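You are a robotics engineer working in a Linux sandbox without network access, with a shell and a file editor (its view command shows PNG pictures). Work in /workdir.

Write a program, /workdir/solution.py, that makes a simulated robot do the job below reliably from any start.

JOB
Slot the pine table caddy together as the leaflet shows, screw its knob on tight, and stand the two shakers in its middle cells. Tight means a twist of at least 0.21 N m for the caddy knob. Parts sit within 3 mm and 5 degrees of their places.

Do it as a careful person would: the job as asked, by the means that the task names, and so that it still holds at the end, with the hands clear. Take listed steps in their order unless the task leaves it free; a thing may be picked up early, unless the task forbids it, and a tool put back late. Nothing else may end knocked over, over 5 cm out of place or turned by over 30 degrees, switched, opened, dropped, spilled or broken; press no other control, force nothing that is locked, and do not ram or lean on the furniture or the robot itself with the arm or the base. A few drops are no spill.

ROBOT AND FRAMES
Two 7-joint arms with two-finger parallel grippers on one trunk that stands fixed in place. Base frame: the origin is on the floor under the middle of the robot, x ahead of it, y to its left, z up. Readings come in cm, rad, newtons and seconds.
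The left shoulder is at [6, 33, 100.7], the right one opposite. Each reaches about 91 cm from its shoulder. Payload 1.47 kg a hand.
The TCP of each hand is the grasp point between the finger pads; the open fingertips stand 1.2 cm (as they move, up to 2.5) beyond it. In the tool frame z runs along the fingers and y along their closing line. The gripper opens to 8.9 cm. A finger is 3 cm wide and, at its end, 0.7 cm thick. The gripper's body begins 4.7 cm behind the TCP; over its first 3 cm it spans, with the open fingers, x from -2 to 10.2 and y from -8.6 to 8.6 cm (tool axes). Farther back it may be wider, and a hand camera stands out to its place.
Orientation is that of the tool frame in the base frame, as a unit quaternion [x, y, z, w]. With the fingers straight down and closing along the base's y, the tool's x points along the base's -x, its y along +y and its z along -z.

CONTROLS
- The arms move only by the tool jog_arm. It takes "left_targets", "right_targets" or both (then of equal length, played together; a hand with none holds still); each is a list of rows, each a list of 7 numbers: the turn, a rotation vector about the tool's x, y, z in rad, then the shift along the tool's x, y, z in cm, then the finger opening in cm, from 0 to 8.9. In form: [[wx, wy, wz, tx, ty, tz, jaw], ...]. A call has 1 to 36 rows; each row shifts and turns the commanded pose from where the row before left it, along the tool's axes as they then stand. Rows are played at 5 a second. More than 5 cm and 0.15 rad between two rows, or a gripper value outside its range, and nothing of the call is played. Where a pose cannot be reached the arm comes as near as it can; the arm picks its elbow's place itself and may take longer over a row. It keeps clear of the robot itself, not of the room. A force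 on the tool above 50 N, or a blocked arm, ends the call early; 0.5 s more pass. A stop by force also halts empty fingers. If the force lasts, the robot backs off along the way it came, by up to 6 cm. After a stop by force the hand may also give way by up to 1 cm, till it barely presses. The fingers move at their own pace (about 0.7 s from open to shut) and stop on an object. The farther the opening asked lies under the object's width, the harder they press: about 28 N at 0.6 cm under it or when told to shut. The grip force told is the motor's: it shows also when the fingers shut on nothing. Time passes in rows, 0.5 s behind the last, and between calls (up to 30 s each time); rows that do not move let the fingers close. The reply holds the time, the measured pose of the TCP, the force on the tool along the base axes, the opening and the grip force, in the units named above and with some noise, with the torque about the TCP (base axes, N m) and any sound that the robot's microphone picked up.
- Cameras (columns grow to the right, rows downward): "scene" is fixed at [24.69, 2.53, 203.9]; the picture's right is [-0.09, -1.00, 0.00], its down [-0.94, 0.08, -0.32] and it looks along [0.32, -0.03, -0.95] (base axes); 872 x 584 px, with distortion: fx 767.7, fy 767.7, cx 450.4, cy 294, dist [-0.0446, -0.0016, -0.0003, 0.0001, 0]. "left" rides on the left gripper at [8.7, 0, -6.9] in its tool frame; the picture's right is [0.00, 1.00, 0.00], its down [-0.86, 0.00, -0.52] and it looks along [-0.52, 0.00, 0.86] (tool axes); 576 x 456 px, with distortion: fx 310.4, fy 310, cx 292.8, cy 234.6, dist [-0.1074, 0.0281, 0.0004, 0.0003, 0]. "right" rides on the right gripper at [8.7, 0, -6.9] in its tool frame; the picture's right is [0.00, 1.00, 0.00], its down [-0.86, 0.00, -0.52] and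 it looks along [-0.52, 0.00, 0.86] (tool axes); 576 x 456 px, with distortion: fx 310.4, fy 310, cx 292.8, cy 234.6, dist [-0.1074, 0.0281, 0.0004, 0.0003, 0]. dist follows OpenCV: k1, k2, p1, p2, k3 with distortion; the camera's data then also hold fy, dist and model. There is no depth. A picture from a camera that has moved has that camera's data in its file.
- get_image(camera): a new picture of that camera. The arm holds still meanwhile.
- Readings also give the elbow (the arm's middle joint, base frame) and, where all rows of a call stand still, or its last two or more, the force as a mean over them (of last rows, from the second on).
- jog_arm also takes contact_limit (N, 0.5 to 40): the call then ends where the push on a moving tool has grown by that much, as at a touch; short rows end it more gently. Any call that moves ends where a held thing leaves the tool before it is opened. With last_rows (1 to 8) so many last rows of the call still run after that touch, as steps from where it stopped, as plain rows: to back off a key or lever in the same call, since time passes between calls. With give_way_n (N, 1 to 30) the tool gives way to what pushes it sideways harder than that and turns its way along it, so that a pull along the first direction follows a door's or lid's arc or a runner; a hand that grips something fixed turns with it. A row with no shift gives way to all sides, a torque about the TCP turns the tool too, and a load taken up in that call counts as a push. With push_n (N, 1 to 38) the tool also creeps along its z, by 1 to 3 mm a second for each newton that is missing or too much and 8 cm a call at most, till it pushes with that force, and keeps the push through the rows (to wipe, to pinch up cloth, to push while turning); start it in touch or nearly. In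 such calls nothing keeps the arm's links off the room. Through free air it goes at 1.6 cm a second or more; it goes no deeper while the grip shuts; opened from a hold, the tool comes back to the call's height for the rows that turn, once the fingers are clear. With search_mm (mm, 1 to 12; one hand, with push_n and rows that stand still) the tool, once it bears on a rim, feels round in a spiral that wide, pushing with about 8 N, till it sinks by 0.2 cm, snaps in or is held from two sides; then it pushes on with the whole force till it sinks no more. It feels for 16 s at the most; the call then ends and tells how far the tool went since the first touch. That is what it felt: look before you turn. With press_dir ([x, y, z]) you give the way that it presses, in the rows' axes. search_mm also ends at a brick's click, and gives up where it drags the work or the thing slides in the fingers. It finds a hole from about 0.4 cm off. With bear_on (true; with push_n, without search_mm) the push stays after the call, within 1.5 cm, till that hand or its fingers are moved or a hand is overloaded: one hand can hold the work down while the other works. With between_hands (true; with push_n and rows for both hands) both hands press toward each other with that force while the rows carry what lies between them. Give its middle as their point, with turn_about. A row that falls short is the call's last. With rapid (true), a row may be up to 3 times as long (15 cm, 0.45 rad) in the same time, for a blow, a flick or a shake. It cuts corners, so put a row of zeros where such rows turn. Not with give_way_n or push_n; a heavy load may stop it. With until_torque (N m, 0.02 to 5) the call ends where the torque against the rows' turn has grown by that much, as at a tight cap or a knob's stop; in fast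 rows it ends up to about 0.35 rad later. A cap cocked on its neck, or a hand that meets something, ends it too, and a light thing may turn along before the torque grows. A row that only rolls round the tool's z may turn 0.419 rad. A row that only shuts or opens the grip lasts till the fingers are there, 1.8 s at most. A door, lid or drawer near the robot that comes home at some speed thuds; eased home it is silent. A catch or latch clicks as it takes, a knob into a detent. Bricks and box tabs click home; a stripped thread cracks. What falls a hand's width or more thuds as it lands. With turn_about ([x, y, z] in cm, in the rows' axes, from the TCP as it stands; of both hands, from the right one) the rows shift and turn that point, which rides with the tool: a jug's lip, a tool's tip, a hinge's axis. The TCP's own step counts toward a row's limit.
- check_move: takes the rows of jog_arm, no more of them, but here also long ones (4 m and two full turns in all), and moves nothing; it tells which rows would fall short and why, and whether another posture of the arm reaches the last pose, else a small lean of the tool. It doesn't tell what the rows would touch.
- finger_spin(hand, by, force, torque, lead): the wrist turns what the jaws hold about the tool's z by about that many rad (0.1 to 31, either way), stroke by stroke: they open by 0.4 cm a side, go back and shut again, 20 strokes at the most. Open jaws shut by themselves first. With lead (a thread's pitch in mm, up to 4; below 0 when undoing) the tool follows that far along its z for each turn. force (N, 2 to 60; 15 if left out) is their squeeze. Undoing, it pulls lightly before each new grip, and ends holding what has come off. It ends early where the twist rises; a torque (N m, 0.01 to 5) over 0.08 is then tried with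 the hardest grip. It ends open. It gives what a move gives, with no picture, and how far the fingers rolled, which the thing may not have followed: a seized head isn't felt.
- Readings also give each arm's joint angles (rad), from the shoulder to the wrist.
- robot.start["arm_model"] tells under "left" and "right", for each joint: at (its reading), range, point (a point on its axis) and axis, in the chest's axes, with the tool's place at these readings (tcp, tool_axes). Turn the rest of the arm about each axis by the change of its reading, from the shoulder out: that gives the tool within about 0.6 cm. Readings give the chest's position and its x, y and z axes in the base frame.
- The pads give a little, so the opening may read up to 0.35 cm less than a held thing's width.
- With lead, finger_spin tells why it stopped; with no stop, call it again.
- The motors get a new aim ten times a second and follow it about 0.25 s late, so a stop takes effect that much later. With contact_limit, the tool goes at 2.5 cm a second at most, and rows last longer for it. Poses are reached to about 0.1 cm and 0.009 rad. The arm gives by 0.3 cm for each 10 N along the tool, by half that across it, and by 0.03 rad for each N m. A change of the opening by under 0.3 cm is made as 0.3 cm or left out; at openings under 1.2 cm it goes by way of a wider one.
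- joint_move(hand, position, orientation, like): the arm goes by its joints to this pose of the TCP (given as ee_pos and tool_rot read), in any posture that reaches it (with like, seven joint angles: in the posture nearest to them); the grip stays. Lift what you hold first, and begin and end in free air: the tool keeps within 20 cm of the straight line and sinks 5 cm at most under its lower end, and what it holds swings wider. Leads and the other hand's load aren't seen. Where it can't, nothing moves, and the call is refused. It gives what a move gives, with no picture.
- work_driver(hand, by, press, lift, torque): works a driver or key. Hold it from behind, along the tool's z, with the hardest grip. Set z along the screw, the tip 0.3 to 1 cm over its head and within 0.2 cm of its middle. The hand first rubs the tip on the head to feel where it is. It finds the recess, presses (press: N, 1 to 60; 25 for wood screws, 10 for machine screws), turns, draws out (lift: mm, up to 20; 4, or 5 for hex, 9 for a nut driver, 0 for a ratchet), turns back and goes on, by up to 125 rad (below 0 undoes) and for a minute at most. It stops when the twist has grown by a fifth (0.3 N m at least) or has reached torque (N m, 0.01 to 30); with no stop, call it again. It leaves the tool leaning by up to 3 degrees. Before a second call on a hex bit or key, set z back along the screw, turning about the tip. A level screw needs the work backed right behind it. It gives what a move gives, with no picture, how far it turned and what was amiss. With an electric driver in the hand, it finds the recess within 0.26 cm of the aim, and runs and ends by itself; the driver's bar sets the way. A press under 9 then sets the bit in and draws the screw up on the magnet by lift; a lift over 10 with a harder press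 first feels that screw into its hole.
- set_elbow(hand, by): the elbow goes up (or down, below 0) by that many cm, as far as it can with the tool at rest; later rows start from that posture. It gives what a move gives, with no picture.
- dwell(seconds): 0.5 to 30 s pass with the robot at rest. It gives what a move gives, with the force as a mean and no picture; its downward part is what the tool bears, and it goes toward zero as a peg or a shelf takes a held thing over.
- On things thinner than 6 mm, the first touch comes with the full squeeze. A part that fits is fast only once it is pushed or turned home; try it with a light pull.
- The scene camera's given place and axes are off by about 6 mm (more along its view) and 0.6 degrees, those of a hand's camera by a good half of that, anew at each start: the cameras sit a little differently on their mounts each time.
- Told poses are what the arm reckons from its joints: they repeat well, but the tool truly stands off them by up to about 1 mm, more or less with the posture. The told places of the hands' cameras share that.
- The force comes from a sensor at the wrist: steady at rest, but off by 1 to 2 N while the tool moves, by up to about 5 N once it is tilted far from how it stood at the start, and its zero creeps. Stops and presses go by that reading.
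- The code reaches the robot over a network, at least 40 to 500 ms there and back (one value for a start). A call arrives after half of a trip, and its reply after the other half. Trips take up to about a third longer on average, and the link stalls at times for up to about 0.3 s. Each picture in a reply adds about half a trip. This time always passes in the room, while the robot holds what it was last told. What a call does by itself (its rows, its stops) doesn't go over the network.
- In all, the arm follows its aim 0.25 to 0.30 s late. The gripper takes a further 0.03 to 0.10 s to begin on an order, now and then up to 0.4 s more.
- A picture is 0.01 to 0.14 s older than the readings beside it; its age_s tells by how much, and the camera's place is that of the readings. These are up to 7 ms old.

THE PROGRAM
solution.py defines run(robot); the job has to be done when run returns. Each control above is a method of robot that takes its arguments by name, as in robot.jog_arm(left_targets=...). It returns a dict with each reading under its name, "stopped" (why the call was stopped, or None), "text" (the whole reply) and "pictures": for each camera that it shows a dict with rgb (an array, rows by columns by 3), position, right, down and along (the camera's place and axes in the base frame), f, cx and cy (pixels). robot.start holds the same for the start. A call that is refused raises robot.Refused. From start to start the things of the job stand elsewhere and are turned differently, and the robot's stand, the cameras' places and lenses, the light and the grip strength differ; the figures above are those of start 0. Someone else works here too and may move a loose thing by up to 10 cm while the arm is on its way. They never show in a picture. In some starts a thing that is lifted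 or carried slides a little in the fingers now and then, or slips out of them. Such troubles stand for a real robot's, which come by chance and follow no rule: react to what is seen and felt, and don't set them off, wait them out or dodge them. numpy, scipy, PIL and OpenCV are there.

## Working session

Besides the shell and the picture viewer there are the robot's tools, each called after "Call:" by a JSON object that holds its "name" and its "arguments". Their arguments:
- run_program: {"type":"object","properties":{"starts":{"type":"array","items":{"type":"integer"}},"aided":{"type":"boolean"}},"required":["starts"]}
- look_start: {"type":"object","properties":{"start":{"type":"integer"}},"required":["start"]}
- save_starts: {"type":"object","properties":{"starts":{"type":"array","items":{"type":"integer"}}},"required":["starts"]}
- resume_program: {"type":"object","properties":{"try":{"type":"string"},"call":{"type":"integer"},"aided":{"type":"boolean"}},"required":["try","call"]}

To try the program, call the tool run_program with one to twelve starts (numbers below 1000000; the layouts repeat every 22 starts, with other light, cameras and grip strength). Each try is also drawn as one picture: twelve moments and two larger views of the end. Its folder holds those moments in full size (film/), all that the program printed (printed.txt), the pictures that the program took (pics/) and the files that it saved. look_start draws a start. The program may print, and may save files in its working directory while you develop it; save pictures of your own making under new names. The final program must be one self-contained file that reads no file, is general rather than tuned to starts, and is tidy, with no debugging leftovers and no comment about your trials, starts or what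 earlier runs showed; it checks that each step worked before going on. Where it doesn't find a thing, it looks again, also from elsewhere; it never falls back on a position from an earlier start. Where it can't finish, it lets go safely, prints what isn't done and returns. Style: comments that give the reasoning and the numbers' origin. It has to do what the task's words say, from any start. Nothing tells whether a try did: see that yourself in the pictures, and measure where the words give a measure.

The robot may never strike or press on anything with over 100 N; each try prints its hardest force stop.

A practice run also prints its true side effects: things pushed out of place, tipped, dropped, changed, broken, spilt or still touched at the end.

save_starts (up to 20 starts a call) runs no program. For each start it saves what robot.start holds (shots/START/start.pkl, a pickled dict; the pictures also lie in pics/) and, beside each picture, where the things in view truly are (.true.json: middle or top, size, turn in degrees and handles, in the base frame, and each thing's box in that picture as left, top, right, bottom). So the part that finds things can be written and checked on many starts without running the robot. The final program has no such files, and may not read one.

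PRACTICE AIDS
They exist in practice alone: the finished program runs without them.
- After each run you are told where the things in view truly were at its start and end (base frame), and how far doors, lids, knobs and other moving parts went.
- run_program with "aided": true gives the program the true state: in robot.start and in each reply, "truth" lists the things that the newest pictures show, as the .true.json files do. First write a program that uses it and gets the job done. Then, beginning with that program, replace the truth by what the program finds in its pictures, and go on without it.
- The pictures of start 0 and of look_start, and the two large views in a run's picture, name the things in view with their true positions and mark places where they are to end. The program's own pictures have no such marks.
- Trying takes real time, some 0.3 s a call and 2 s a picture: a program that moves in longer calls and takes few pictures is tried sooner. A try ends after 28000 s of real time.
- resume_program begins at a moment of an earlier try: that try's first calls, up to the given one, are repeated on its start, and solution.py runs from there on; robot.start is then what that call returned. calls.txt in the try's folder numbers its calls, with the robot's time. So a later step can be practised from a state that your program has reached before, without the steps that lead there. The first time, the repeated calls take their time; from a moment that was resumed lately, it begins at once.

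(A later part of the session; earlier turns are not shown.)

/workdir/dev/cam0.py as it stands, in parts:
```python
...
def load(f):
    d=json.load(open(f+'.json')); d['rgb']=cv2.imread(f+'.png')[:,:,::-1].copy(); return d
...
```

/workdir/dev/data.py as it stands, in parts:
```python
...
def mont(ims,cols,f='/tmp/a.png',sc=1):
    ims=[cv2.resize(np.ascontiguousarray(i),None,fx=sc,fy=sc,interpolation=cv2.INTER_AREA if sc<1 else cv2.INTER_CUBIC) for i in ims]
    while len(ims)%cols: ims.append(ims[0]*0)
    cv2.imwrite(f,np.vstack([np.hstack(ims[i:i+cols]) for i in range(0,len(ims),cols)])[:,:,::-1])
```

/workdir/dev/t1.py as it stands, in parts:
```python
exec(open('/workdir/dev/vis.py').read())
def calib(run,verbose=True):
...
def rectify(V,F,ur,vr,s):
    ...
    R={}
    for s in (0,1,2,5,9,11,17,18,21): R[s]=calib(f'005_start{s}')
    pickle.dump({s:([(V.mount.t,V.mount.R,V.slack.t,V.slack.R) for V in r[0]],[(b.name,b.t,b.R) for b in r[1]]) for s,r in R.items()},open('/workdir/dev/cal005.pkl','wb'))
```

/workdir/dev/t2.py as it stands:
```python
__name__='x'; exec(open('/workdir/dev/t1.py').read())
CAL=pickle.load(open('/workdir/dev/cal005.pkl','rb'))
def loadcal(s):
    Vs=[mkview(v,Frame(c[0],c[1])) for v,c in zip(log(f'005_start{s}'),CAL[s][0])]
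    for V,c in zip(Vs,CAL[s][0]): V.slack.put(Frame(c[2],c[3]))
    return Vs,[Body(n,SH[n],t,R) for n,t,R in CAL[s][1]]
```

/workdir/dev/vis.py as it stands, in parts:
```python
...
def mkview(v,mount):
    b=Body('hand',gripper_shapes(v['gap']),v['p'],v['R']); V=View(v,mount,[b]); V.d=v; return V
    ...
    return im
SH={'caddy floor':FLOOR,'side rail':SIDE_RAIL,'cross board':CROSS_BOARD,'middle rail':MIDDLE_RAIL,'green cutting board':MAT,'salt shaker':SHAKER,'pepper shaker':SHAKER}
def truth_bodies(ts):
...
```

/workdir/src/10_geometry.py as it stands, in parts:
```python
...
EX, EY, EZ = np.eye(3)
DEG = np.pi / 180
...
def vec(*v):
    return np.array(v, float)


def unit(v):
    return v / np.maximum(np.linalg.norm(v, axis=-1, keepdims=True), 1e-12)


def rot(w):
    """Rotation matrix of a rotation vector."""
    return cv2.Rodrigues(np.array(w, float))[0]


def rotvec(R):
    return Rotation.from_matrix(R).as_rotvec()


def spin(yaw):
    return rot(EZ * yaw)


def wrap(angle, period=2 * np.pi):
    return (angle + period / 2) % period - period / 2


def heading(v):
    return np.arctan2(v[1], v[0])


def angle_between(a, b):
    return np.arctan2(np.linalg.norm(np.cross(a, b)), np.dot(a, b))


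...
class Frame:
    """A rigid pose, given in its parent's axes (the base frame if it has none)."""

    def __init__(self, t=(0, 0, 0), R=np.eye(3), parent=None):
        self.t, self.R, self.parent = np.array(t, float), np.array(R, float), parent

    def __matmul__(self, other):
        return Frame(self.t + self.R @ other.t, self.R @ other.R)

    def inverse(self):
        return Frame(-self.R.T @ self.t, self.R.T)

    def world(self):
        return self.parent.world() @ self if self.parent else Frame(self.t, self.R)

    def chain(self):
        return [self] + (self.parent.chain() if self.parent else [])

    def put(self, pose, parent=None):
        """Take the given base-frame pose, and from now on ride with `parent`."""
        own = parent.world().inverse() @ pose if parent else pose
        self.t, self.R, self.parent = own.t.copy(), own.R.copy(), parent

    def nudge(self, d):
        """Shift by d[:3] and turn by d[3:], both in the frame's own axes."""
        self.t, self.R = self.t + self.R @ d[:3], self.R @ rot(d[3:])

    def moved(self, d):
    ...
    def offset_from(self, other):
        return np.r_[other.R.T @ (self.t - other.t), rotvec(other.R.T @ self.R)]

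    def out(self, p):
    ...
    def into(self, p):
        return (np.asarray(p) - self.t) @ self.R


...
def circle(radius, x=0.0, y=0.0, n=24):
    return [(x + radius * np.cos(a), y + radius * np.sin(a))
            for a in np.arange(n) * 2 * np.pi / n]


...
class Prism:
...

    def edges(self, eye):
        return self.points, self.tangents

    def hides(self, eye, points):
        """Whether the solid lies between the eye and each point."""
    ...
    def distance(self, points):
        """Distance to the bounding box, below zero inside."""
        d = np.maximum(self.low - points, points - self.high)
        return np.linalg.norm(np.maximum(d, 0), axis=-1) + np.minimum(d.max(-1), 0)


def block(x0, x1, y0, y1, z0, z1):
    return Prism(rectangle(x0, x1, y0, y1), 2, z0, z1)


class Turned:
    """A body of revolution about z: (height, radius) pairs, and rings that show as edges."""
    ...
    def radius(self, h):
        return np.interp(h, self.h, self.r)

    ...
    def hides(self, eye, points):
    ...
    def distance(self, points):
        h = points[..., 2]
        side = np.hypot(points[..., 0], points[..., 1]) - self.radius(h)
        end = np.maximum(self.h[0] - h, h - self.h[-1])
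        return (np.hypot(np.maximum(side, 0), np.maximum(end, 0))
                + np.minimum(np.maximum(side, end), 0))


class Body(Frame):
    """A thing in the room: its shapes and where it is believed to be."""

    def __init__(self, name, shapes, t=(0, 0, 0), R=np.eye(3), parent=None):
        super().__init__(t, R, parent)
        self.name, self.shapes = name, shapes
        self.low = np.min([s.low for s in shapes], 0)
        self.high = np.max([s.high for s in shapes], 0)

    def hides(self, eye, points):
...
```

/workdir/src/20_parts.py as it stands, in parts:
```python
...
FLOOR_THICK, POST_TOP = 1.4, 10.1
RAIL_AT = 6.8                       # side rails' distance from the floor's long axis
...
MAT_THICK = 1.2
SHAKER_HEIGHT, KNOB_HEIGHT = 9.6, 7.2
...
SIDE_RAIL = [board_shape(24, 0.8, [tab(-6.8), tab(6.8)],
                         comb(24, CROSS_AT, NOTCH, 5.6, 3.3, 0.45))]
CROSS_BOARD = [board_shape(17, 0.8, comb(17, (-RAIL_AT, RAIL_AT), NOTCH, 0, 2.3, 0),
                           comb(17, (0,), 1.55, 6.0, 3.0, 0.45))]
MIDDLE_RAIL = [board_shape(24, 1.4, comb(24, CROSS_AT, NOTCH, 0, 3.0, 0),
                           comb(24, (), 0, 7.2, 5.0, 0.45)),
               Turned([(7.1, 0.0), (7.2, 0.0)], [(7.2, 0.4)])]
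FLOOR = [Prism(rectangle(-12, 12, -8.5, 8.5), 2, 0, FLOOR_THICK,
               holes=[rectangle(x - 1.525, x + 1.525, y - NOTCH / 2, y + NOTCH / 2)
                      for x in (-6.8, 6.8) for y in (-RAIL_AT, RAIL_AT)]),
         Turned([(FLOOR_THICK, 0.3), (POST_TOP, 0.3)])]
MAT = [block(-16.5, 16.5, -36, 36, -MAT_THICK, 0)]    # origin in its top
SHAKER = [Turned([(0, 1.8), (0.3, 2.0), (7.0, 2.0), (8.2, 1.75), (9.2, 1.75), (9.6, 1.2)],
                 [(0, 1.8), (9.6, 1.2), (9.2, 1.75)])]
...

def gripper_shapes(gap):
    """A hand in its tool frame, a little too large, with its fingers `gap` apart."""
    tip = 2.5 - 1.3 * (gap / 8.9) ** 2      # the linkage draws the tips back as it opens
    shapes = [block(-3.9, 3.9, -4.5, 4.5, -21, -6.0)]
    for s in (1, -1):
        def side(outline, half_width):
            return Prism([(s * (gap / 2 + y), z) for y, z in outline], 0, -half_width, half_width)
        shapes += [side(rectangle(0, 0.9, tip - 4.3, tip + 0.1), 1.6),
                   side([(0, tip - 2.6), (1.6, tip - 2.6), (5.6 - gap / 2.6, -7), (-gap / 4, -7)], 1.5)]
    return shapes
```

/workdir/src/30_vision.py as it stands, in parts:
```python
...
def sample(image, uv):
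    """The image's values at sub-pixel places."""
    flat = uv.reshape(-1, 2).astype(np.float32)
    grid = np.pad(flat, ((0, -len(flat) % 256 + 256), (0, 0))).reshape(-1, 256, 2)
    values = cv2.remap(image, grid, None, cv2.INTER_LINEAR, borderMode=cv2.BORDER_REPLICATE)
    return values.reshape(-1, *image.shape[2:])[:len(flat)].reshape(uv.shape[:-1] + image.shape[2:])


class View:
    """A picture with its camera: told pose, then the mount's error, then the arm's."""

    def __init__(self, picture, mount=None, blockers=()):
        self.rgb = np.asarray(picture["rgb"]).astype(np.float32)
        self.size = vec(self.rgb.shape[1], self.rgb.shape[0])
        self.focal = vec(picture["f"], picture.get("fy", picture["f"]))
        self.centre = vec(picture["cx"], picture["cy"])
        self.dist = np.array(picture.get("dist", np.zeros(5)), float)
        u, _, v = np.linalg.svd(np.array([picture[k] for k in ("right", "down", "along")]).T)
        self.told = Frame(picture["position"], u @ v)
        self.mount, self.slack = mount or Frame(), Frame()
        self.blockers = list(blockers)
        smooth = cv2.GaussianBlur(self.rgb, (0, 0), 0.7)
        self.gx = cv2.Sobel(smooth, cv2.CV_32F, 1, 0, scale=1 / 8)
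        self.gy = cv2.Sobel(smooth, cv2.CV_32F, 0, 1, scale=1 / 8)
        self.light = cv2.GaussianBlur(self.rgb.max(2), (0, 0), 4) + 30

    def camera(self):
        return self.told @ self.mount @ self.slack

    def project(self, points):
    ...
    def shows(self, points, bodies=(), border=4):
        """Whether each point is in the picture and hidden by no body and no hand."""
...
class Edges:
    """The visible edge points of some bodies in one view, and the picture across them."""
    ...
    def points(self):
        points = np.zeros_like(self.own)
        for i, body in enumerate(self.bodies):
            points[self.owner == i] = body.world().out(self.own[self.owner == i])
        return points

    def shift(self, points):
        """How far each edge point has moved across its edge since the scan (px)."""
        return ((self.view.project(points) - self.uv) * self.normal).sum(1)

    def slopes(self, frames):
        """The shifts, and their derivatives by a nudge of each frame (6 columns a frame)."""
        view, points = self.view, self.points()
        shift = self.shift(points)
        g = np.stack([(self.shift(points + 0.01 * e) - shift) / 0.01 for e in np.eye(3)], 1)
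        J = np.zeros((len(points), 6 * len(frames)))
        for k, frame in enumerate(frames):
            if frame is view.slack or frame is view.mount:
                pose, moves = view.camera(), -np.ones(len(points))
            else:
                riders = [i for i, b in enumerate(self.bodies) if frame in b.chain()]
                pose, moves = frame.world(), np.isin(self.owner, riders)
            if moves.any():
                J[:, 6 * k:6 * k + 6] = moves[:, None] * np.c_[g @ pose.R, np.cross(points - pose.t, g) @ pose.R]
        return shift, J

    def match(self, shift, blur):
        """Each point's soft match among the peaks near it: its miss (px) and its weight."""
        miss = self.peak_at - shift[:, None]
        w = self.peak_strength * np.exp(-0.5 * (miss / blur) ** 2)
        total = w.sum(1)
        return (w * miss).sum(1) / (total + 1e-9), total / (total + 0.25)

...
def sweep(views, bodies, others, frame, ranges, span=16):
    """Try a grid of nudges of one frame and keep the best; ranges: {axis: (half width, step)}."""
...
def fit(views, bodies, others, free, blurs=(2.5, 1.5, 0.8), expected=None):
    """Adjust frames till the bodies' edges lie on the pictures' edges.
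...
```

View /tmp/a.png

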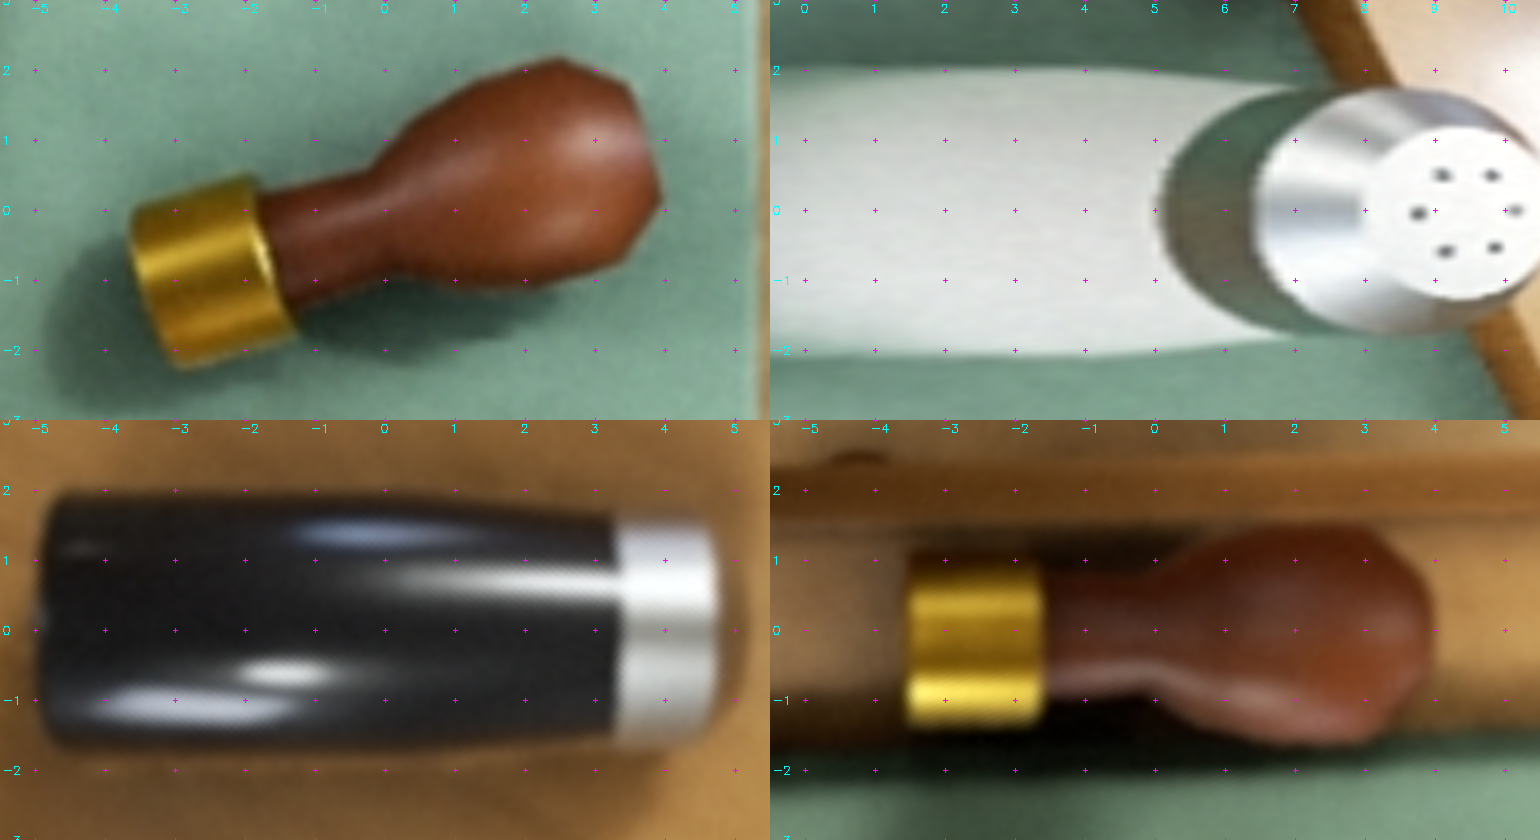

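```bash
cd /workdir; python3 - <<'E'
s=open('src/20_parts.py').read()
a=s.index('SHAKER = '); b=s.index('\n\ndef gripper_shapes')
s=s[:a]+'''SHAKER = [Turned([(0, 1.85), (0.3, 2.0), (5.2, 2.0), (8.1, 1.7), (9.1, 1.72), (9.6, 1.15)],
                 [(0, 1.85), (8.1, 1.72), (9.1, 1.72), (9.6, 1.15)])]
KNOB = [Turned([(0, 1.15), (1.8, 1.15), (1.81, 0.85), (3.5, 0.75), (4.5, 1.3), (5.9, 1.55),
                (6.7, 1.35), (7.2, 0.8)], [(0, 1.15), (1.8, 1.15)])]
'''+s[b:]
open('src/20_parts.py','w').write(s)
E
cat >> dev/t2.py <<'E'
def lathe_truth(Vs,B,name):
    t=[t for V in Vs for t in V.d['truth'] if t['name']==name][0]; c=np.array(t['centre']); use=[V for V in Vs if V.d['tag']==name]
    H=t['size'][2]; best=None
    for yaw in (np.arange(0,360,10) if t['tilt']>5 else [0]):
        R=spin(yaw*DEG)@rot(EY*t['tilt']*DEG); b=Body(name,KNOB if 'knob' in name else SHAKER,c-R[:,2]*H/2,R)
        q=fit(use,[b],B,{},(1,))[b]
        if best is None or q[0]>best[0]: best=(q[0],b)
    b=best[1]; o=[x for x in B if x.name!=name]; q=fit(use,[b],o,{b:vec(.3,.3,.3,.1,.1,0)*([1]*6 if t['tilt']>5 else [1,1,1,0,0,0])})[b]
    return b,use,o,q,c
E
python3 - <<'E'
exec(open('/workdir/dev/t2.py').read())
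res={'k':[],'s':[]}; col={}
for s in CAL:
    Vs,B=loadcal(s); out=[]
    mat=[b for b in B if b.name.startswith('green')][0]
    for n in ('caddy knob','salt shaker','pepper shaker'):
        b,use,o,q,c=lathe_truth(Vs,B,n); H=b.high[2]
        out.append('%s %s tilt %.1f q %.2f'%(n[:6],(b.out(EZ*H/2)-c).round(2),angle_between(b.R[:,2],EZ)/DEG,q[0]))
        for V in use:
            e=Edges(V,[b],o,4); sh=e.shift(e.points()); miss,w=e.match(sh,1.2)
            rad=e.own*[1,1,0]; d=e.shift(b.out(e.own+.01*unit(rad)))/.01; dz=e.shift(b.out(e.own+.01*EZ))/.01
            res['k' if 'knob' in n else 's']+=list(zip(e.own[:,2],miss,d,dz,w))
        for V in use+Vs[:2]:
            g=mat.out(np.array([[x,y,0] for x in range(-15,16) for y in range(-35,36)],float)); g=g[V.shows(g,B)]
            if len(g)<50: continue
            px=sample(V.rgb,V.project(g)); px=px[px[:,1]>px[:,0]]; ref=np.median(px,0); col.setdefault('matraw',[]).append(ref[None])
            gain=vec(115,160,130)/ref
            for lab,h0,h1 in ([('brass',.3,1.5),('knobwood',3.8,6.6)] if 'knob' in n else [(n[:4],1,7),('cap',8.3,9.6)]):
                h,a=np.meshgrid(np.linspace(h0,h1,6),np.arange(0,6.28,.3)); h,a=h.ravel(),a.ravel(); r=b.shapes[0].radius(h)
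                P=b.out(np.c_[r*np.cos(a),r*np.sin(a),h]); N=np.c_[np.cos(a),np.sin(a),0*h]@b.R.T
                P=P[V.shows(P,o)&((unit(V.camera().t-P)*N).sum(1)>.4)]
                if len(P): col.setdefault(lab,[]).append(sample(V.rgb,V.project(P))*gain)
            if n=='caddy knob':
              for bb in B:
                if bb.name in('caddy floor','cross board','side rail','middle rail'):
                    P=bb.out(np.c_[np.linspace(-8,8,20),np.zeros(20),np.full(20,bb.shapes[0].high[2])]); P=P[V.shows(P,B)]
                    if len(P): col.setdefault(bb.name,[]).append(sample(V.rgb,V.project(P))*gain)
              P=mat.out(np.array([[x,y,-1.2] for x in range(-15,16,2) for y in (-45,-40,40,45)],float)); P=P[V.shows(P,B)]
              if len(P): col.setdefault('table',[]).append(sample(V.rgb,V.project(P))*gain)
              col.setdefault('mat',[]).append(px*gain)
    print(s,' | '.join(out))
for k,r in res.items():
    r=np.array(r); print(k); o=[]
    for h in np.unique(r[:,0].round(2)):
        x=r[np.abs(r[:,0]-h)<.006]
        if len(x)>250:
            A=x[:,2:4]*x[:,4:]; o.append('\n ring %.2f dr,dz %s w %.2f\n'%(h,np.linalg.lstsq(A,x[:,1]*x[:,4],rcond=None)[0].round(2),x[:,4].mean()))
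        elif int(round(h*10))%4==1: o.append('%.1f:%+.2f'%(h,(x[:,1]*x[:,2]*x[:,4]).sum()/(x[:,2]**2*x[:,4]+1e-9).sum()))
    print(' '.join(o))
for k,v in col.items():
    v=np.vstack(v); l=np.log(v+8); f=np.c_[l[:,0]-l[:,1],l[:,2]-l[:,1],v.max(1)]
    print(k,*[np.percentile(f[:,i],[3,25,50,75,97]).round(2) for i in range(3)])
Vs,B=loadcal(9); 
m=[b for b in B if b.name=='side rail']; m=max(m,key=lambda b:b.t[1]); c=[b for b in B if b.name=='cross board']
L=log('004_start12') if 0 else None
E
python3 - <<'E'
exec(open('/workdir/dev/t2.py').read())
import json
def pv(f):
    d=json.load(open(f+'.json')); d['rgb']=cv2.imread(f+'.png')[:,:,::-1]; return View(d)
V=pv('runs/004_start12/pics/147_left'); Bs=[Body('m',MAT,[69,9,74.7]),Body('f',FLOOR,[62.3,9.8,74.7],spin(np.pi/2))]
V2=pv('runs/004_start12/pics/081_left');V3=pv('runs/004_start12/pics/123_right')
mont([rectify(V2,Frame(vec(69,35,76.8),spin(-np.pi/2)),(-9,9),(-10.5,10.5),30),rectify(V,Frame(vec(74.5,-16.2,76.8),spin(-np.pi/2)),(-10,8),(-10.5,10.5),30),rectify(V3,Frame(vec(74.5,-16.2,76.8),spin(-np.pi/2)),(-12,6),(-10.5,10.5),30)],3)
E
```

```text
0 caddy  [ 0.01 -0.02  0.17] tilt 98.4 q 0.71 | salt s [-0.04  0.05 -0.09] tilt 0.0 q 0.67 | pepper [ 0.01 -0.02 -0.02] tilt 0.0 q 0.57
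1 caddy  [0.03 0.04 0.01] tilt 86.6 q 0.48 | salt s [ 0.02 -0.04 -0.13] tilt 0.0 q 0.62 | pepper [ 0.06 -0.12 -0.05] tilt 92.1 q 0.55
2 caddy  [-0.02 -0.04 -0.05] tilt 99.6 q 0.55 | salt s [ 0.04 -0.07  0.01] tilt 0.0 q 0.65 | pepper [ 0.01 -0.12 -0.01] tilt 0.0 q 0.50
5 caddy  [-0.05 -0.21  0.11] tilt 84.3 q 0.66 | salt s [-0.01 -0.04 -0.03] tilt 0.0 q 0.72 | pepper [-0.03 -0.03 -0.04] tilt 0.0 q 0.51
9 caddy  [-0.17  0.09  0.11] tilt 85.2 q 0.72 | salt s [-0.16  0.04 -0.08] tilt 0.0 q 0.70 | pepper [-0.16  0.03 -0.11] tilt 0.0 q 0.53
11 caddy  [ 0.09 -0.06 -0.21] tilt 97.9 q 0.62 | salt s [ 0.03  0.05 -0.1 ] tilt 0.0 q 0.70 | pepper [-0.04  0.01 -0.08] tilt 0.0 q 0.61
17 caddy  [-0.08  0.13  0.09] tilt 84.8 q 0.74 | salt s [-0.02  0.02 -0.06] tilt 0.0 q 0.72 | pepper [ 0.02  0.   -0.03] tilt 0.0 q 0.60
18 caddy  [0.06 0.01 0.21] tilt 83.6 q 0.64 | salt s [-0.01 -0.02 -0.09] tilt 0.0 q 0.73 | pepper [ 0.07 -0.04 -0.18] tilt 0.0 q 0.57
21 caddy  [ 0.05  0.03 -0.05] tilt 84.5 q 0.52 | salt s [0.06 0.05 0.01] tilt 0.0 q 0.68 | pepper [ 0.14 -0.   -0.19] tilt 0.0 q 0.54
k

 ring 0.00 dr,dz [0.01 0.  ] w 0.70
 0.1:+0.03 0.5:+0.03 0.9:+0.03 1.3:+0.04 1.7:+0.03 
 ring 1.80 dr,dz [0.   0.01] w 0.69
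 2.1:+0.03 2.5:+0.02 2.9:+0.02 3.3:+0.03 3.7:+0.05 4.1:+0.05 4.5:+0.03 4.9:+0.06 5.3:+0.06 5.7:+0.01 6.1:+0.02 6.5:+0.05 6.9:+0.02
s

 ring 0.00 dr,dz [-0.02  0.01] w 0.69
 0.1:-0.01 0.5:-0.02 0.9:-0.03 1.3:-0.04 1.7:-0.05 2.1:-0.07 2.5:-0.07 2.9:-0.07 3.3:-0.06 3.7:-0.05 4.1:-0.04 4.5:-0.03 4.9:-0.03 5.3:-0.06 5.7:-0.05 6.1:-0.05 6.5:-0.04 6.9:-0.02 7.3:-0.04 7.7:+0.02 
 ring 8.10 dr,dz [ 0.02 -0.15] w 0.56
 8.5:-0.01 8.9:+0.02 
 ring 9.10 dr,dz [ 0.02 -0.  ] w 0.73
 9.3:-0.05 
 ring 9.60 dr,dz [0.04 0.1 ] w 0.64

matraw [-0.26 -0.23 -0.21 -0.19 -0.14] [-0.21 -0.19 -0.16 -0.13 -0.09] [ 83.5  103.95 118.17 139.91 158.06]
brass [-0.06  0.09  0.18  0.24  0.44] [-2.15 -1.67 -1.39 -1.08 -0.48] [ 69.9  112.26 139.93 189.86 329.15]
knobwood [0.18 0.39 0.49 0.57 0.82] [-0.91 -0.65 -0.51 -0.34 -0.12] [ 45.9   81.91 103.74 125.98 188.38]
caddy floor [0.04 0.23 0.33 0.39 0.45] [-0.91 -0.8  -0.7  -0.53 -0.23] [141.44 176.35 188.74 210.61 255.57]
side rail [-0.08  0.19  0.26  0.33  0.39] [-0.83 -0.74 -0.69 -0.51 -0.04] [119.75 183.04 195.77 221.87 273.68]
mat [-0.36 -0.33 -0.31 -0.3  -0.11] [-0.27 -0.21 -0.2  -0.18 -0.08] [ 78.63 135.28 160.   179.19 222.39]
cross board [-0.06  0.01  0.06  0.13  0.21] [-0.59 -0.49 -0.4  -0.3  -0.17] [143.88 208.07 231.2  261.63 339.62]
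middle rail [0.25 0.48 0.51 0.54 0.6 ] [-0.89 -0.75 -0.67 -0.6  -0.16] [ 96.38 131.11 145.38 154.57 186.59]
table [0.   0.1  0.16 0.19 0.25] [-0.59 -0.54 -0.51 -0.48 -0.32] [146.46 192.21 214.58 248.67 308.23]
salt [-0.27 -0.17 -0.13 -0.1  -0.05] [-0.19 -0.14 -0.1  -0.07 -0.02] [ 95.72 159.29 199.99 248.09 346.49]
cap [-0.31 -0.16 -0.11 -0.02  0.19] [-0.47 -0.28 -0.15 -0.06  0.01] [ 56.76 101.67 142.7  190.63 325.23]
pepp [-0.45 -0.13  0.02  0.22  0.39] [-0.71 -0.36 -0.21 -0.04  0.06] [ 16.14  34.89  48.25  66.38 166.98]
```

View /tmp/a.png

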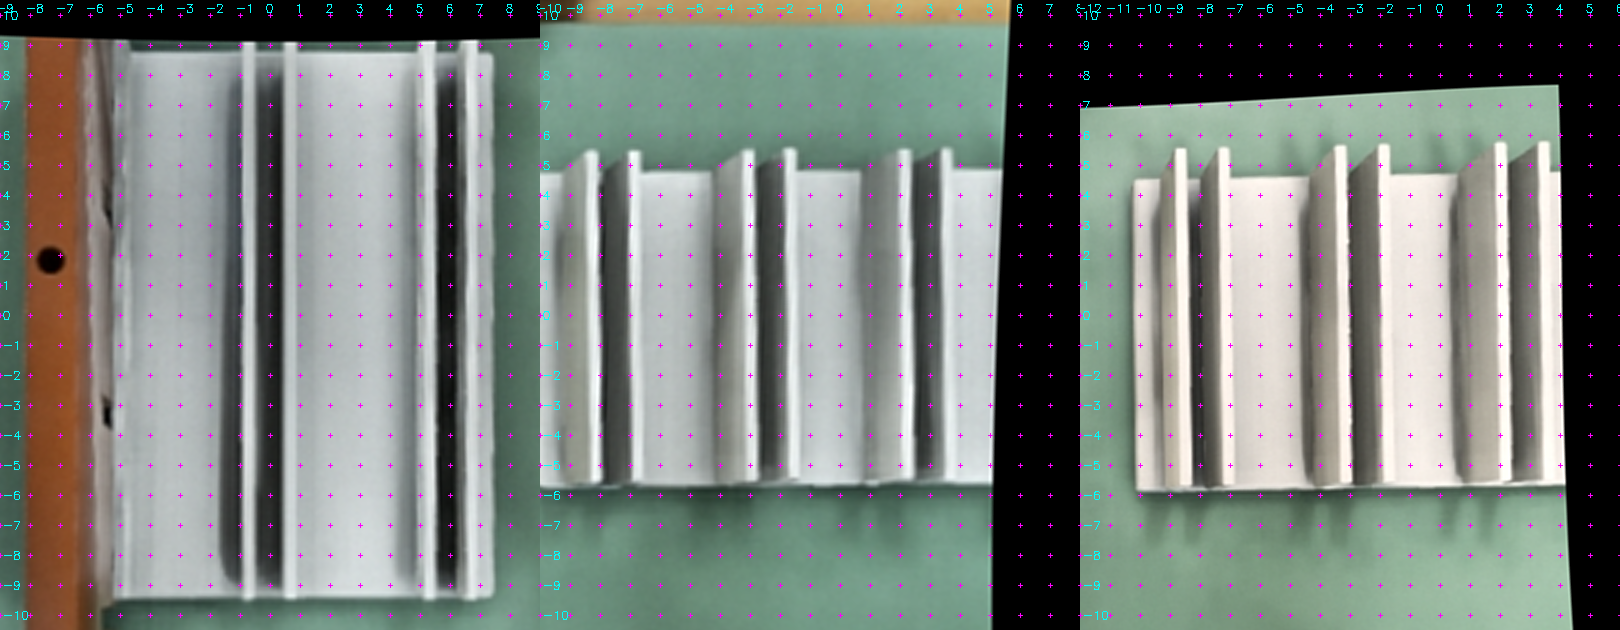

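```bash
cd /workdir
python3 - <<'E'
s=open('src/10_geometry.py').read()
s=s.replace('''    """A rigid pose, given in its parent's axes (the base frame if it has none)."""
''','''    """A rigid pose, given in its parent's axes (the base frame if it has none)."""

    pivot = np.zeros(3)     # the point, in its own axes, about which it is turned
''')
s=s.replace('''        self.t, self.R = self.t + self.R @ d[:3], self.R @ rot(d[3:])
''','''        pivot = self.out(self.pivot + d[:3])
        self.R = self.R @ rot(d[3:])
        self.t = pivot - self.R @ self.pivot
''')
s=s.replace('''        return np.r_[other.R.T @ (self.t - other.t), rotvec(other.R.T @ self.R)]
''','''        """The nudge that takes the other pose to this one."""
        return np.r_[other.into(self.out(self.pivot)) - self.pivot, rotvec(other.R.T @ self.R)]
''')
s=s.replace('''    def __init__(self, name, shapes, t=(0, 0, 0), R=np.eye(3), parent=None):
        super().__init__(t, R, parent)
        self.name, self.shapes = name, shapes
        self.low = np.min([s.low for s in shapes], 0)
        self.high = np.max([s.high for s in shapes], 0)
''','''    def __init__(self, name, shapes, t=(0, 0, 0), R=np.eye(3), parent=None, patches=()):
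        super().__init__(t, R, parent)
        self.name, self.shapes = name, shapes
        self.patches = patches      # (colour, points, normals) on its surface
        self.low = np.min([s.low for s in shapes], 0)
        self.high = np.max([s.high for s in shapes], 0)
        self.pivot = (shapes[0].low + shapes[0].high) / 2

    def middle(self):
        return self.world().out(self.pivot)
''')
s=s.replace('''    def edges(self, eye):
        points, tangents = [np.zeros((0, 3))], [np.zeros((0, 3))]
''','''    def band(self, h0, h1):
        """Points all round between two heights, with their outward directions."""
        h = np.repeat(np.linspace(h0, h1, 5), 16)
        out = np.tile(np.c_[circle(1, n=16), np.zeros(16)], (5, 1))
        slope = (self.radius(h + 0.04) - self.radius(h - 0.04)) / 0.08
        return (out * self.radius(h)[:, None] + EZ * h[:, None], unit(out - EZ * slope[:, None]))

    def edges(self, eye):
        points, tangents = [np.zeros((0, 3))], [np.zeros((0, 3))]
''')
open('src/10_geometry.py','w').write(s)

s=open('src/30_vision.py').read()
s=s.replace('''                pose, moves = view.camera(), -np.ones(len(points))
''','''                pose, moves = view.camera(), -np.ones(len(points))
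''').replace('''                J[:, 6 * k:6 * k + 6] = moves[:, None] * np.c_[g @ pose.R, np.cross(points - pose.t, g) @ pose.R]
''','''                turn = np.cross(points - pose.out(frame.pivot), g)
                J[:, 6 * k:6 * k + 6] = moves[:, None] * np.c_[g @ pose.R, turn @ pose.R]
''')
s=s.replace('''    def camera(self):''','''    def colours(self):
        """How well each pixel fits each colour, from 0 to 1."""
        if self._colours is None:
            self._colours = classify(self.rgb * self.gain)
        return self._colours

    def camera(self):''')
s=s.replace('''        self.blockers = list(blockers)
''','''        self.blockers = list(blockers)
        self.gain, self._colours = white_balance(self.rgb), None
''')
s=s.replace('''class View:''','''def ramp(x, x0, x1):
    return np.clip((x - x0) / (x1 - x0), 0, 1)


def chroma(rgb):
    """Log ratios red/green and blue/green, which shadows hardly change."""
    log = np.log(cv2.GaussianBlur(rgb.astype(np.float32), (0, 0), 0.8) + 8)
    return log[..., 0] - log[..., 1], log[..., 2] - log[..., 1]


def white_balance(rgb):
    """Channel gains that bring the green cutting board to its usual colour."""
    u, v = chroma(rgb)
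    green = (u < -0.08) & (v < -0.03) & (rgb[..., 1] > 50)
    if green.mean() < 0.02:
        return np.ones(3, np.float32)
    return (vec(125, 155, 132) / np.median(rgb[green], 0)).astype(np.float32)


def classify(rgb):
    """Soft colour classes. Typical (u, v): cutting board (-.21, -.16), pine (.16...6, -.4...-.7),
    brass (.3, -1.35), the knob's wood (.6, -.47), steel, salt and racks (0, 0)."""
    u, v = chroma(rgb)
    bright = cv2.GaussianBlur(rgb.max(2).astype(np.float32), (0, 0), 0.8)
    grey = ramp(u, -0.17, -0.11) * ramp(u - 0.5 * v, 0.32, 0.2)
    return {"green": ramp(u, -0.07, -0.13) * ramp(v, 0.03, -0.03),
            "wood": ramp(u - 0.5 * v, 0.1, 0.25),
            "brass": ramp(-v - 1.2 * u, 0.3, 0.65),
            "red": ramp(u + 0.5 * v, 0.1, 0.26) * ramp(bright, 200, 150),
            "grey": grey,
            "white": grey * ramp(bright, 70, 120),
            "dark": ramp(bright, 110, 70)}


class View:''')
s+='''

def colour_match(views, body, others):
    """How well the body's worst coloured patch shows where the body is believed to be."""
    pose, scores = body.world(), []
    for colour, points, normals in body.patches:
        points, values = pose.out(points), []
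        for view in views:
            p = points[(unit(view.camera().t - points) * (normals @ pose.R.T)).sum(1) > 0.35]
            p = p[view.shows(p, [b for b in others if b is not body])]
            values += list(sample(view.colours()[colour], view.project(p)))
        if len(values) >= 4:
            scores.append(np.mean(values))
    return min(scores, default=0.0)


# ---------------------------------------------------------------- searching the table

class Plan:
    """A view redrawn from straight above, for any height, over the room the arms can reach."""

    CELL, BINS = 0.2, 12
    X, Y = np.arange(30, 105, CELL), np.arange(-80, 80, CELL)

    def __init__(self, view):
        self.view, self.levels, self.maps = view, {}, {}

    def level(self, z):
        if z not in self.levels:
            grid = np.stack(np.broadcast_arrays(self.X[:, None], self.Y[None], z), -1)
            coarse = grid[::5, ::5]
            seen = self.view.shows(coarse.reshape(-1, 3), border=0).reshape(coarse.shape[:2])
            seen = cv2.erode(seen.astype(np.float32), np.ones((2, 2)))
            seen = cv2.resize(seen, grid.shape[1::-1], interpolation=cv2.INTER_NEAREST)
            self.levels[z] = self.view.project(grid).astype(np.float32), seen
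        return self.levels[z]

    def warp(self, image, z):
        return cv2.remap(image, self.level(z)[0], None, cv2.INTER_LINEAR)

    def map(self, z, what):
        """A colour class, or (by number) the edges that run in one of BINS directions."""
        if (z, what) not in self.maps:
            seen = self.level(z)[1]
            if isinstance(what, str):
                self.maps[z, what] = self.warp(self.view.colours()[what], z) * seen
            else:
                image = cv2.GaussianBlur(self.warp(self.view.rgb, z), (0, 0), 0.6)
                light = self.warp(self.view.light, z) + 1
                gy, gx = (cv2.Sobel(image, cv2.CV_32F, *d, scale=1 / 8) for d in ((1, 0), (0, 1)))
                xx, xy, yy = ((a * b).sum(2) / light ** 2 for a, b in ((gx, gx), (gx, gy), (gy, gy)))
                for k in range(self.BINS):
                    c, s = np.cos(k * np.pi / self.BINS), np.sin(k * np.pi / self.BINS)
                    along = np.maximum(c * c * xx + 2 * c * s * xy + s * s * yy, 0)
                    clean = np.maximum(xx + yy - 6 * along, 0)
                    self.maps[z, k] = cv2.blur(clean / (xx + yy + 0.05 ** 2), (3, 3)) * seen
        return self.maps[z, what]

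    def search(self, bodies, yaws, count):
        """The best places for these bodies, which stand about the origin, as (score, Frame)."""
        eye, marks = vec(0, 0, 5000), []
        points, tangents = [], []
        for body in bodies:
            pose = body.world()
            for shape in body.shapes:
                p, t = shape.edges(pose.into(eye))
                p, t = pose.out(p), t @ pose.R.T
                # Of upright faces only the upper edge shows from every side.
                keep = (np.abs(t[:, 2]) < 0.8) & ~np.any(
                    [b.hides(eye, p + d) for b in bodies for d in [EZ * 0]], 0)
                if isinstance(shape, Prism):
                    keep &= p[:, 2] > p[:, 2].max() - 0.3
                points.append(p[keep])
                tangents.append(t[keep])
            for colour, p, normals in body.patches:
                p = pose.out(p)[(normals @ pose.R.T)[:, 2] > 0.5]
                p = p[:: 1 + len(p) // 14]
                marks += [(q, colour, 1 / len(p)) for q in p]
        marks = [(q, colour, 0.5 * w / sum(m[2] for m in marks)) for q, colour, w in marks]
        points, tangents = np.vstack(points), np.vstack(tangents)
        used = np.random.default_rng(0).permutation(len(points))[:110]
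        marks += [(points[i], heading(tangents[i]), 1 / len(used)) for i in used]
        margin = 76     # cells; no template reaches farther than 15 cm from its middle
        rows, cols = len(self.X) - margin, len(self.Y) - margin
        best = best_yaw = np.zeros(((rows - margin + 1) // 2, (cols - margin + 1) // 2), np.float32)
        for yaw in yaws:
            total, R = np.zeros_like(best), spin(yaw)
            for q, what, w in marks:
                i, j = np.rint((R @ q)[:2] / self.CELL).astype(int)
                if not isinstance(what, str):
                    what = int(round((what + yaw) * self.BINS / np.pi)) % self.BINS
                total += w * self.map(round(q[2] / 0.8) * 0.8, what)[
                    margin + i:rows + i:2, margin + j:cols + j:2]
            best, best_yaw = np.maximum(best, total), np.where(total > best, yaw, best_yaw)
        found = []
        for _ in range(count):
            i, j = np.unravel_index(np.argmax(best), best.shape)
            found.append((best[i, j], Frame((self.X[margin + 2 * i], self.Y[margin + 2 * j], 0),
                                            spin(best_yaw[i, j]))))
            best[max(i - 5, 0):i + 6, max(j - 5, 0):j + 6] = 0
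        return found
'''
s=s.replace('''                keep = (np.abs(t[:, 2]) < 0.8) & ~np.any(
                    [b.hides(eye, p + d) for b in bodies for d in [EZ * 0]], 0)
''','''                keep = (np.abs(t[:, 2]) < 0.8) & ~np.any([b.hides(eye, p) for b in bodies], 0)
''')
open('src/30_vision.py','w').write(s)

s=open('src/20_parts.py').read()
a=s.index('SHAKER = '); b=s.index('\n\ndef gripper_shapes')
s=s[:a]+'''SHAKER = [Turned([(0, 1.83), (0.3, 1.98), (4.9, 1.95), (8.0, 1.7), (9.05, 1.74), (9.6, 1.2)],
                 [(0, 1.83), (7.95, 1.72), (9.05, 1.74), (9.6, 1.2)])]
KNOB = [Turned([(0, 1.17), (1.8, 1.17), (1.81, 0.87), (3.5, 0.78), (4.5, 1.33), (5.8, 1.57),
                (6.7, 1.38), (7.2, 0.82)], [(0, 1.17), (1.8, 1.17), (7.2, 0.82)])]
RACK_BASE = 0.5


def flat_patch(colour, xs, ys, zs, normal):
    points = np.array(list(itertools.product(xs, ys, zs)), float)
    return colour, points, np.tile(normal, (len(points), 1))


def new_floor():
    slots = [x + d for x in (-6.8, 6.8) for d in (-0.8, 0, 0.8)]
    return Body("caddy floor", FLOOR, patches=[
        flat_patch("wood", (-11, -4, 4, 11), (-7.8, -3, 3, 7.8), [FLOOR_THICK], EZ),
        flat_patch("dark", slots, (-RAIL_AT, RAIL_AT), [FLOOR_THICK], EZ)])


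def new_board(name, shapes):
    length, half, height = shapes[0].high
    xs = [s * x for x in (1.6, 2.4, 4.6, 5.6, 8.0, 9.0) for s in (-1, 1) if x < length - 0.4]
    faces = [flat_patch("wood", xs, [0], [height], EZ)]
    faces += [flat_patch("wood", xs, [s * half], (2, height - 1), s * EY) for s in (-1, 1)]
    return Body(name, shapes, patches=[("wood", *(np.vstack([f[k] for f in faces]) for k in (1, 2)))])


def new_rack(name, length, width, boards):
    """A rack with its boards, given as (name, shapes, place across the rack)."""
    shapes = [block(-length / 2, length / 2, -width / 2, width / 2, 0, RACK_BASE)]
    for _, board, y in boards:
        for s in (-1, 1):
            rib = y + s * (board[0].high[1] + 0.3)
            shapes.append(block(-length / 2, length / 2, rib - 0.2, rib + 0.2, RACK_BASE, 2.1))
    between = [(a[2] + b[2]) / 2 for a, b in zip(boards, boards[1:])]
    rack = Body(name, shapes, patches=[flat_patch("grey", (-4, -2, 0, 2, 4), between, [RACK_BASE], EZ)])
    parts = [new_board(part, board) for part, board, _ in boards]
    for part, (_, _, y) in zip(parts, boards):
        part.put(Frame((0, y, RACK_BASE)), rack)
    return rack, parts


def new_shaker(name, colour):
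    lid = flat_patch("grey", (-0.9, 0, 0.9), (-0.2, 0.2), [SHAKER_HEIGHT], EZ)
    cap = (np.vstack(pair) for pair in zip(lid[1:], SHAKER[0].band(8.6, 9.5)))
    return Body(name, SHAKER, patches=[(colour, *SHAKER[0].band(1.5, 7)), ("grey", *cap)])


def new_knob():
    return Body("knob", KNOB, patches=[("brass", *KNOB[0].band(0.3, 1.5)),
                                       ("red", *KNOB[0].band(3.8, 6.9))])
'''+s[b:]
open('src/20_parts.py','w').write(s)
E
cat > src/40_scene.py <<'E'


# ---------------------------------------------------------------- what is where

UPRIGHT = vec(0.5, 0.5, 0.15, 0, 0, 3 * DEG)      # how far a fit may move a thing that stands
LOOSE = vec(0.5, 0.5, 0.5, 6 * DEG, 6 * DEG, 6 * DEG)
ARM_ERROR = vec(0.05, 0.05, 0.05, 0.001, 0.001, 0.001)
MOUNT_ERROR = vec(0.4, 0.4, 0.5, 0.007, 0.007, 0.007)


def is_turned(body):
    return isinstance(body.shapes[0], Turned)


def lean(body):
    return angle_between(body.world().R[:, 2], EZ)


class Scene:
    """The program's belief about the table, kept up to date from pictures."""

    def __init__(self):
        self.mat = Body("cutting board", MAT)
        self.floor = new_floor()
        self.long_rack, long_boards = new_rack("long rack", 19, 15.6, [
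            ("side rail", SIDE_RAIL, -6), ("side rail", SIDE_RAIL, 0), ("middle rail", MIDDLE_RAIL, 6)])
        self.short_rack, self.cross_boards = new_rack("short rack", 11, 19.2, [
            ("cross board", CROSS_BOARD, y) for y in (7.8, 2.6, -2.6, -7.8)])
        self.side_rails, self.middle_rail = long_boards[:2], long_boards[2]
        self.boards = long_boards + self.cross_boards
        self.knob = new_knob()
        self.shakers = [new_shaker("salt shaker", "white"), new_shaker("pepper shaker", "dark")]
        self.known = []     # the bodies that have been found

    def top(self):
        """Height of the cutting board's top."""
        return self.mat.t[2]

    def family(self, body):
        """A body and all that rides with it."""
        return [b for b in dict.fromkeys([body, *self.boards, self.knob, *self.shakers])
                if body in b.chain()]

    def besides(self, bodies):
        return [b for b in self.known if b not in bodies]

    def find_mat(self, views):
        """The green rectangle; the height at which it has its true size is its height."""
        green = []
        for view in views:
            plan = Plan(view)
            green.append(plan.map(75.0, "green") > 0.5)
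        mask = cv2.morphologyEx(np.any(green, 0).astype(np.uint8), cv2.MORPH_OPEN, np.ones((3, 3)))
        # Things that stand on the board cut its green into pieces, so join these first.
        _, labels, stats, _ = cv2.connectedComponentsWithStats(cv2.dilate(mask, np.ones((15, 15))))
        if len(stats) < 2:
            return False
        i, j = np.nonzero(mask * (labels == 1 + np.argmax(stats[1:, cv2.CC_STAT_AREA])))
        corners = cv2.boxPoints(cv2.minAreaRect(np.c_[Plan.X[i], Plan.Y[j]].astype(np.float32)))
        short, long = sorted([corners[1] - corners[0], corners[2] - corners[1]], key=np.linalg.norm)
        scale = np.linalg.norm(short) / 33
        if not (0.8 < scale < 1.25 and abs(np.linalg.norm(long) - 72) < 12):
            return False
        eye = np.mean([v.camera().t for v in views], 0)
        self.mat.put(Frame(eye + (np.r_[corners.mean(0), 75.0] - eye) / scale,
                           spin(wrap(heading(short), np.pi))))
        self.known = [self.mat]
        sweep(views, [self.mat], [], self.mat, {1: (2, 0.2), 2: (2.4, 0.2)})
        return fit(views, [self.mat], [], {self.mat: UPRIGHT * 3})[self.mat][0] > 0.3

    def rests(self, body):
        """The ways a body may rest on the table, each as (pose about the origin, yaws to try)."""
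        top = self.top()
        if not is_turned(body):
            period = np.pi if body is not self.long_rack else 2 * np.pi
            return [(Frame(EZ * top), np.arange(0, period, 4 * DEG))]
        upright = [(Frame(EZ * z), [0.0]) for z in (top, top - MAT_THICK)]
        side = rot(EY * np.pi / 2)
        lying = Frame(EZ * (top - MAT_THICK / 2 + body.high[0]) - side @ body.pivot, side)
        return upright + [(lying, np.arange(0, 2 * np.pi, 10 * DEG))]

    def settle(self, body, views, wide=1.0):
        """Fit one body and what rides with it to the views; returns how well it shows (0 to 1)."""
        group = self.family(body)
        others = self.besides(group)
        if lean(body) < 30 * DEG:
            turn = {} if is_turned(body) else {5: (3 * DEG, 0.75 * DEG)}
            lift = {2: (0.6 * wide, 0.2)} if is_turned(body) else {}
            sweep(views, group, others, body, {0: (wide, 0.125), 1: (wide, 0.125), **lift, **turn}, 24)
            free = UPRIGHT * [1, 1, 3 if is_turned(body) else 1, 1, 1, 1]
        else:
            shifts = {k: (wide, 0.125) for k in range(3)}
            sweep(views, group, others, body, shifts, 24)
            sweep(views, group, others, body, {0: (0.4, 0.2), 1: (0.4, 0.2), 3: (15 * DEG, 3 * DEG),
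                                               4: (15 * DEG, 3 * DEG)})
            free = LOOSE
        scores = fit(views, group, others, {body: free}, (2, 1.2, 0.8))
        return self.judge(group, scores, views)

    def judge(self, group, scores, views):
        """One figure for edges and colours together; things that are really there get over 0.4."""
        seen = sum(scores[b][1] for b in group)
        edges = sum(scores[b][0] * scores[b][1] for b in group) / (seen + 10)
        shown = [b for b in group if scores[b][1] > 0.15 * seen and b.patches] or group
        colour = np.mean([colour_match(views, b, self.known) for b in shown])
        return edges * ramp(colour, 0.15, 0.6)

    def overlaps(self, body):
        """Whether the body would be inside another thing."""
        points = body.world().out(np.vstack([p for _, p, _ in body.patches] + [body.pivot]))
        return any(b.distance(points).min() < -0.5 for b in self.besides(self.family(body)))

    def find(self, body, views, checks=()):
        """Search the views for a body. The best few places are fitted, also to the `checks`."""
        before, group = (body.world(), body.parent), self.family(body)
        plans, results = [Plan(v) for v in views], []
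        for rest, yaws in self.rests(body):
            body.put(rest)
            places = sorted((hit for plan in plans for hit in plan.search(group, yaws, 3)),
                            key=lambda hit: -hit[0])
            for score, place in places[:4]:
                body.put(place @ rest)
                if score > 0.7 * places[0][0] and not self.overlaps(body):
                    results.append((self.settle(body, [*views, *checks], 0.6), body.world()))
        score, pose = max(results, key=lambda r: r[0], default=(0, None))
        if score < 0.3:
            body.put(*before)
            return 0.0
        body.put(pose)
        self.known += [b for b in group if b not in self.known]
        return score
E
cat > dev/t3.py <<'E'
exec(open('/workdir/dev/vis.py').read())
CAL=pickle.load(open('/workdir/dev/cal005.pkl','rb'))
for s in [int(a) for a in sys.argv[1:]] or CAL:
    L=log(f'005_start{s}'); m={'left':Frame(),'right':Frame()}; Vs=[mkview(v,m[v['hand']]) for v in L[:10]]
    T={}
    for v in L:
        for t in v['truth']: T[t['name']]=t
    S=Scene(); t0=time.time(); out=[s,S.find_mat(Vs[:2])]
    def rep(b,n,q):
        t=T.get(n); 
        return '%s q%.2f %s'%(n.split()[0]+n.split()[1][0],q,(b.middle()-t['centre'])[:2].round(1) if t else '?')+(' lean%.0f/%d'%(lean(b)/DEG,t['tilt']) if is_turned(b) else '')
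    out.append((S.mat.middle()-T['green cutting board']['centre']).round(1))
    for b,n in ((S.floor,'caddy floor'),(S.long_rack,'long board rack'),(S.short_rack,'short board rack')):
        out.append(rep(b,n,S.find(b,Vs[:2])))
    for h,i in (('left',0),('right',1)): m[h].put(Frame(*CAL[s][0][i][:2]))
    t1=time.time()
    for b,n in ((S.shakers[0],'salt shaker'),(S.shakers[1],'pepper shaker'),(S.knob,'caddy knob')):
        out.append(rep(b,n,S.find(b,Vs[:2],Vs[2:4]+Vs[6:8])))
    print(*out,'%.0f+%.0fs'%(t1-t0,time.time()-t1),flush=True)
E
python3 dev/t3.py
```

```text
0 True [-0.1 -0.   0.2] caddyf q0.62 [-0.2 -0.3] longb q0.63 [-0.1 -0. ] shortb q0.64 [-0.3 -0.4] salts q0.77 [-0.   0.1] lean0/0 peppers q0.63 [ 0.1 -0.1] lean0/0 caddyk q0.68 [0. 0.] lean101/101 7+11s
1 True [ 0.  -0.5 -0.1] caddyf q0.46 [-0.1 -0.1] longb q0.54 [-0.2 -0.3] shortb q0.62 [-0.1 -0.1] salts q0.71 [ 0. -0.] lean0/0 peppers q0.73 [0.  0.3] lean93/92 caddyk q0.54 [0.1 0. ] lean86/87 6+10s
2 True [0.2 0.1 0.6] caddyf q0.53 [0.4 0.3] longb q0.66 [-0.   0.5] shortb q0.59 [ 0.2 -0.1] salts q0.74 [ 0.1 -0.1] lean0/0 peppers q0.59 [ 0.1 -0.1] lean0/0 caddyk q0.64 [ 0.  -0.1] lean101/100 7+10s
5 True [-0.   1.1 -0. ] caddyf q0.76 [0.2 0.1] longb q0.67 [-0.1  0.3] shortb q0.65 [-0. -0.] salts q0.68 [-0. -0.] lean0/0 peppers q0.00 [-55.1   0.9] lean0/0 caddyk q0.70 [0.2 0.2] lean96/86 6+9s
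9 True [-0.3  0.1 -1.1] caddyf q0.52 [-0.5 -0. ] longb q0.70 [-0.2 -0.3] shortb q0.47 [-0.5  0.4] salts q0.70 [-0.1  0.1] lean0/0 peppers q0.42 [-0.2  0. ] lean0/0 caddyk q0.00 [-58.2 -26. ] lean0/86 8+10s
11 True [ 0.1 -0.3  0.1] caddyf q0.62 [ 0.1 -0.1] longb q0.60 [ 0.1 -0.2] shortb q0.69 [-0.1  0.4] salts q0.72 [0. 0.] lean0/0 peppers q0.00 [-63.9  32.4] lean0/0 caddyk q0.71 [0.1 0. ] lean101/101 6+11s
17 True [-0.3  0.5 -0.5] caddyf q0.75 [-0.2  0.3] longb q0.65 [-0.5  0.4] shortb q0.61 [-0.4  0.5] salts q0.76 [-0. -0.] lean0/0 peppers q0.00 [-77.   33.1] lean0/0 caddyk q0.00 [-58.3 -19.7] lean0/86 6+10s
18 True [0.  0.5 1.6] caddyf q0.00 [-65.3  -3.2] longb q0.35 [-0.6  0.1] shortb q0.58 [0.5 0.2] salts q0.75 [-0.  -0.1] lean0/0 peppers q0.63 [ 0.  -0.1] lean0/0 caddyk q0.75 [ 0.1 -0. ] lean87/86 7+10s
21 True [0.2 0.  0.2] caddyf q0.76 [ 0.3 -0.1] longb q0.70 [0.3 0. ] shortb q0.64 [ 0.2 -0.1] salts q0.73 [0. 0.] lean0/0 peppers q0.58 [ 0.1 -0.1] lean0/0 caddyk q0.00 [-53.  20.] lean0/85 6+10s
```

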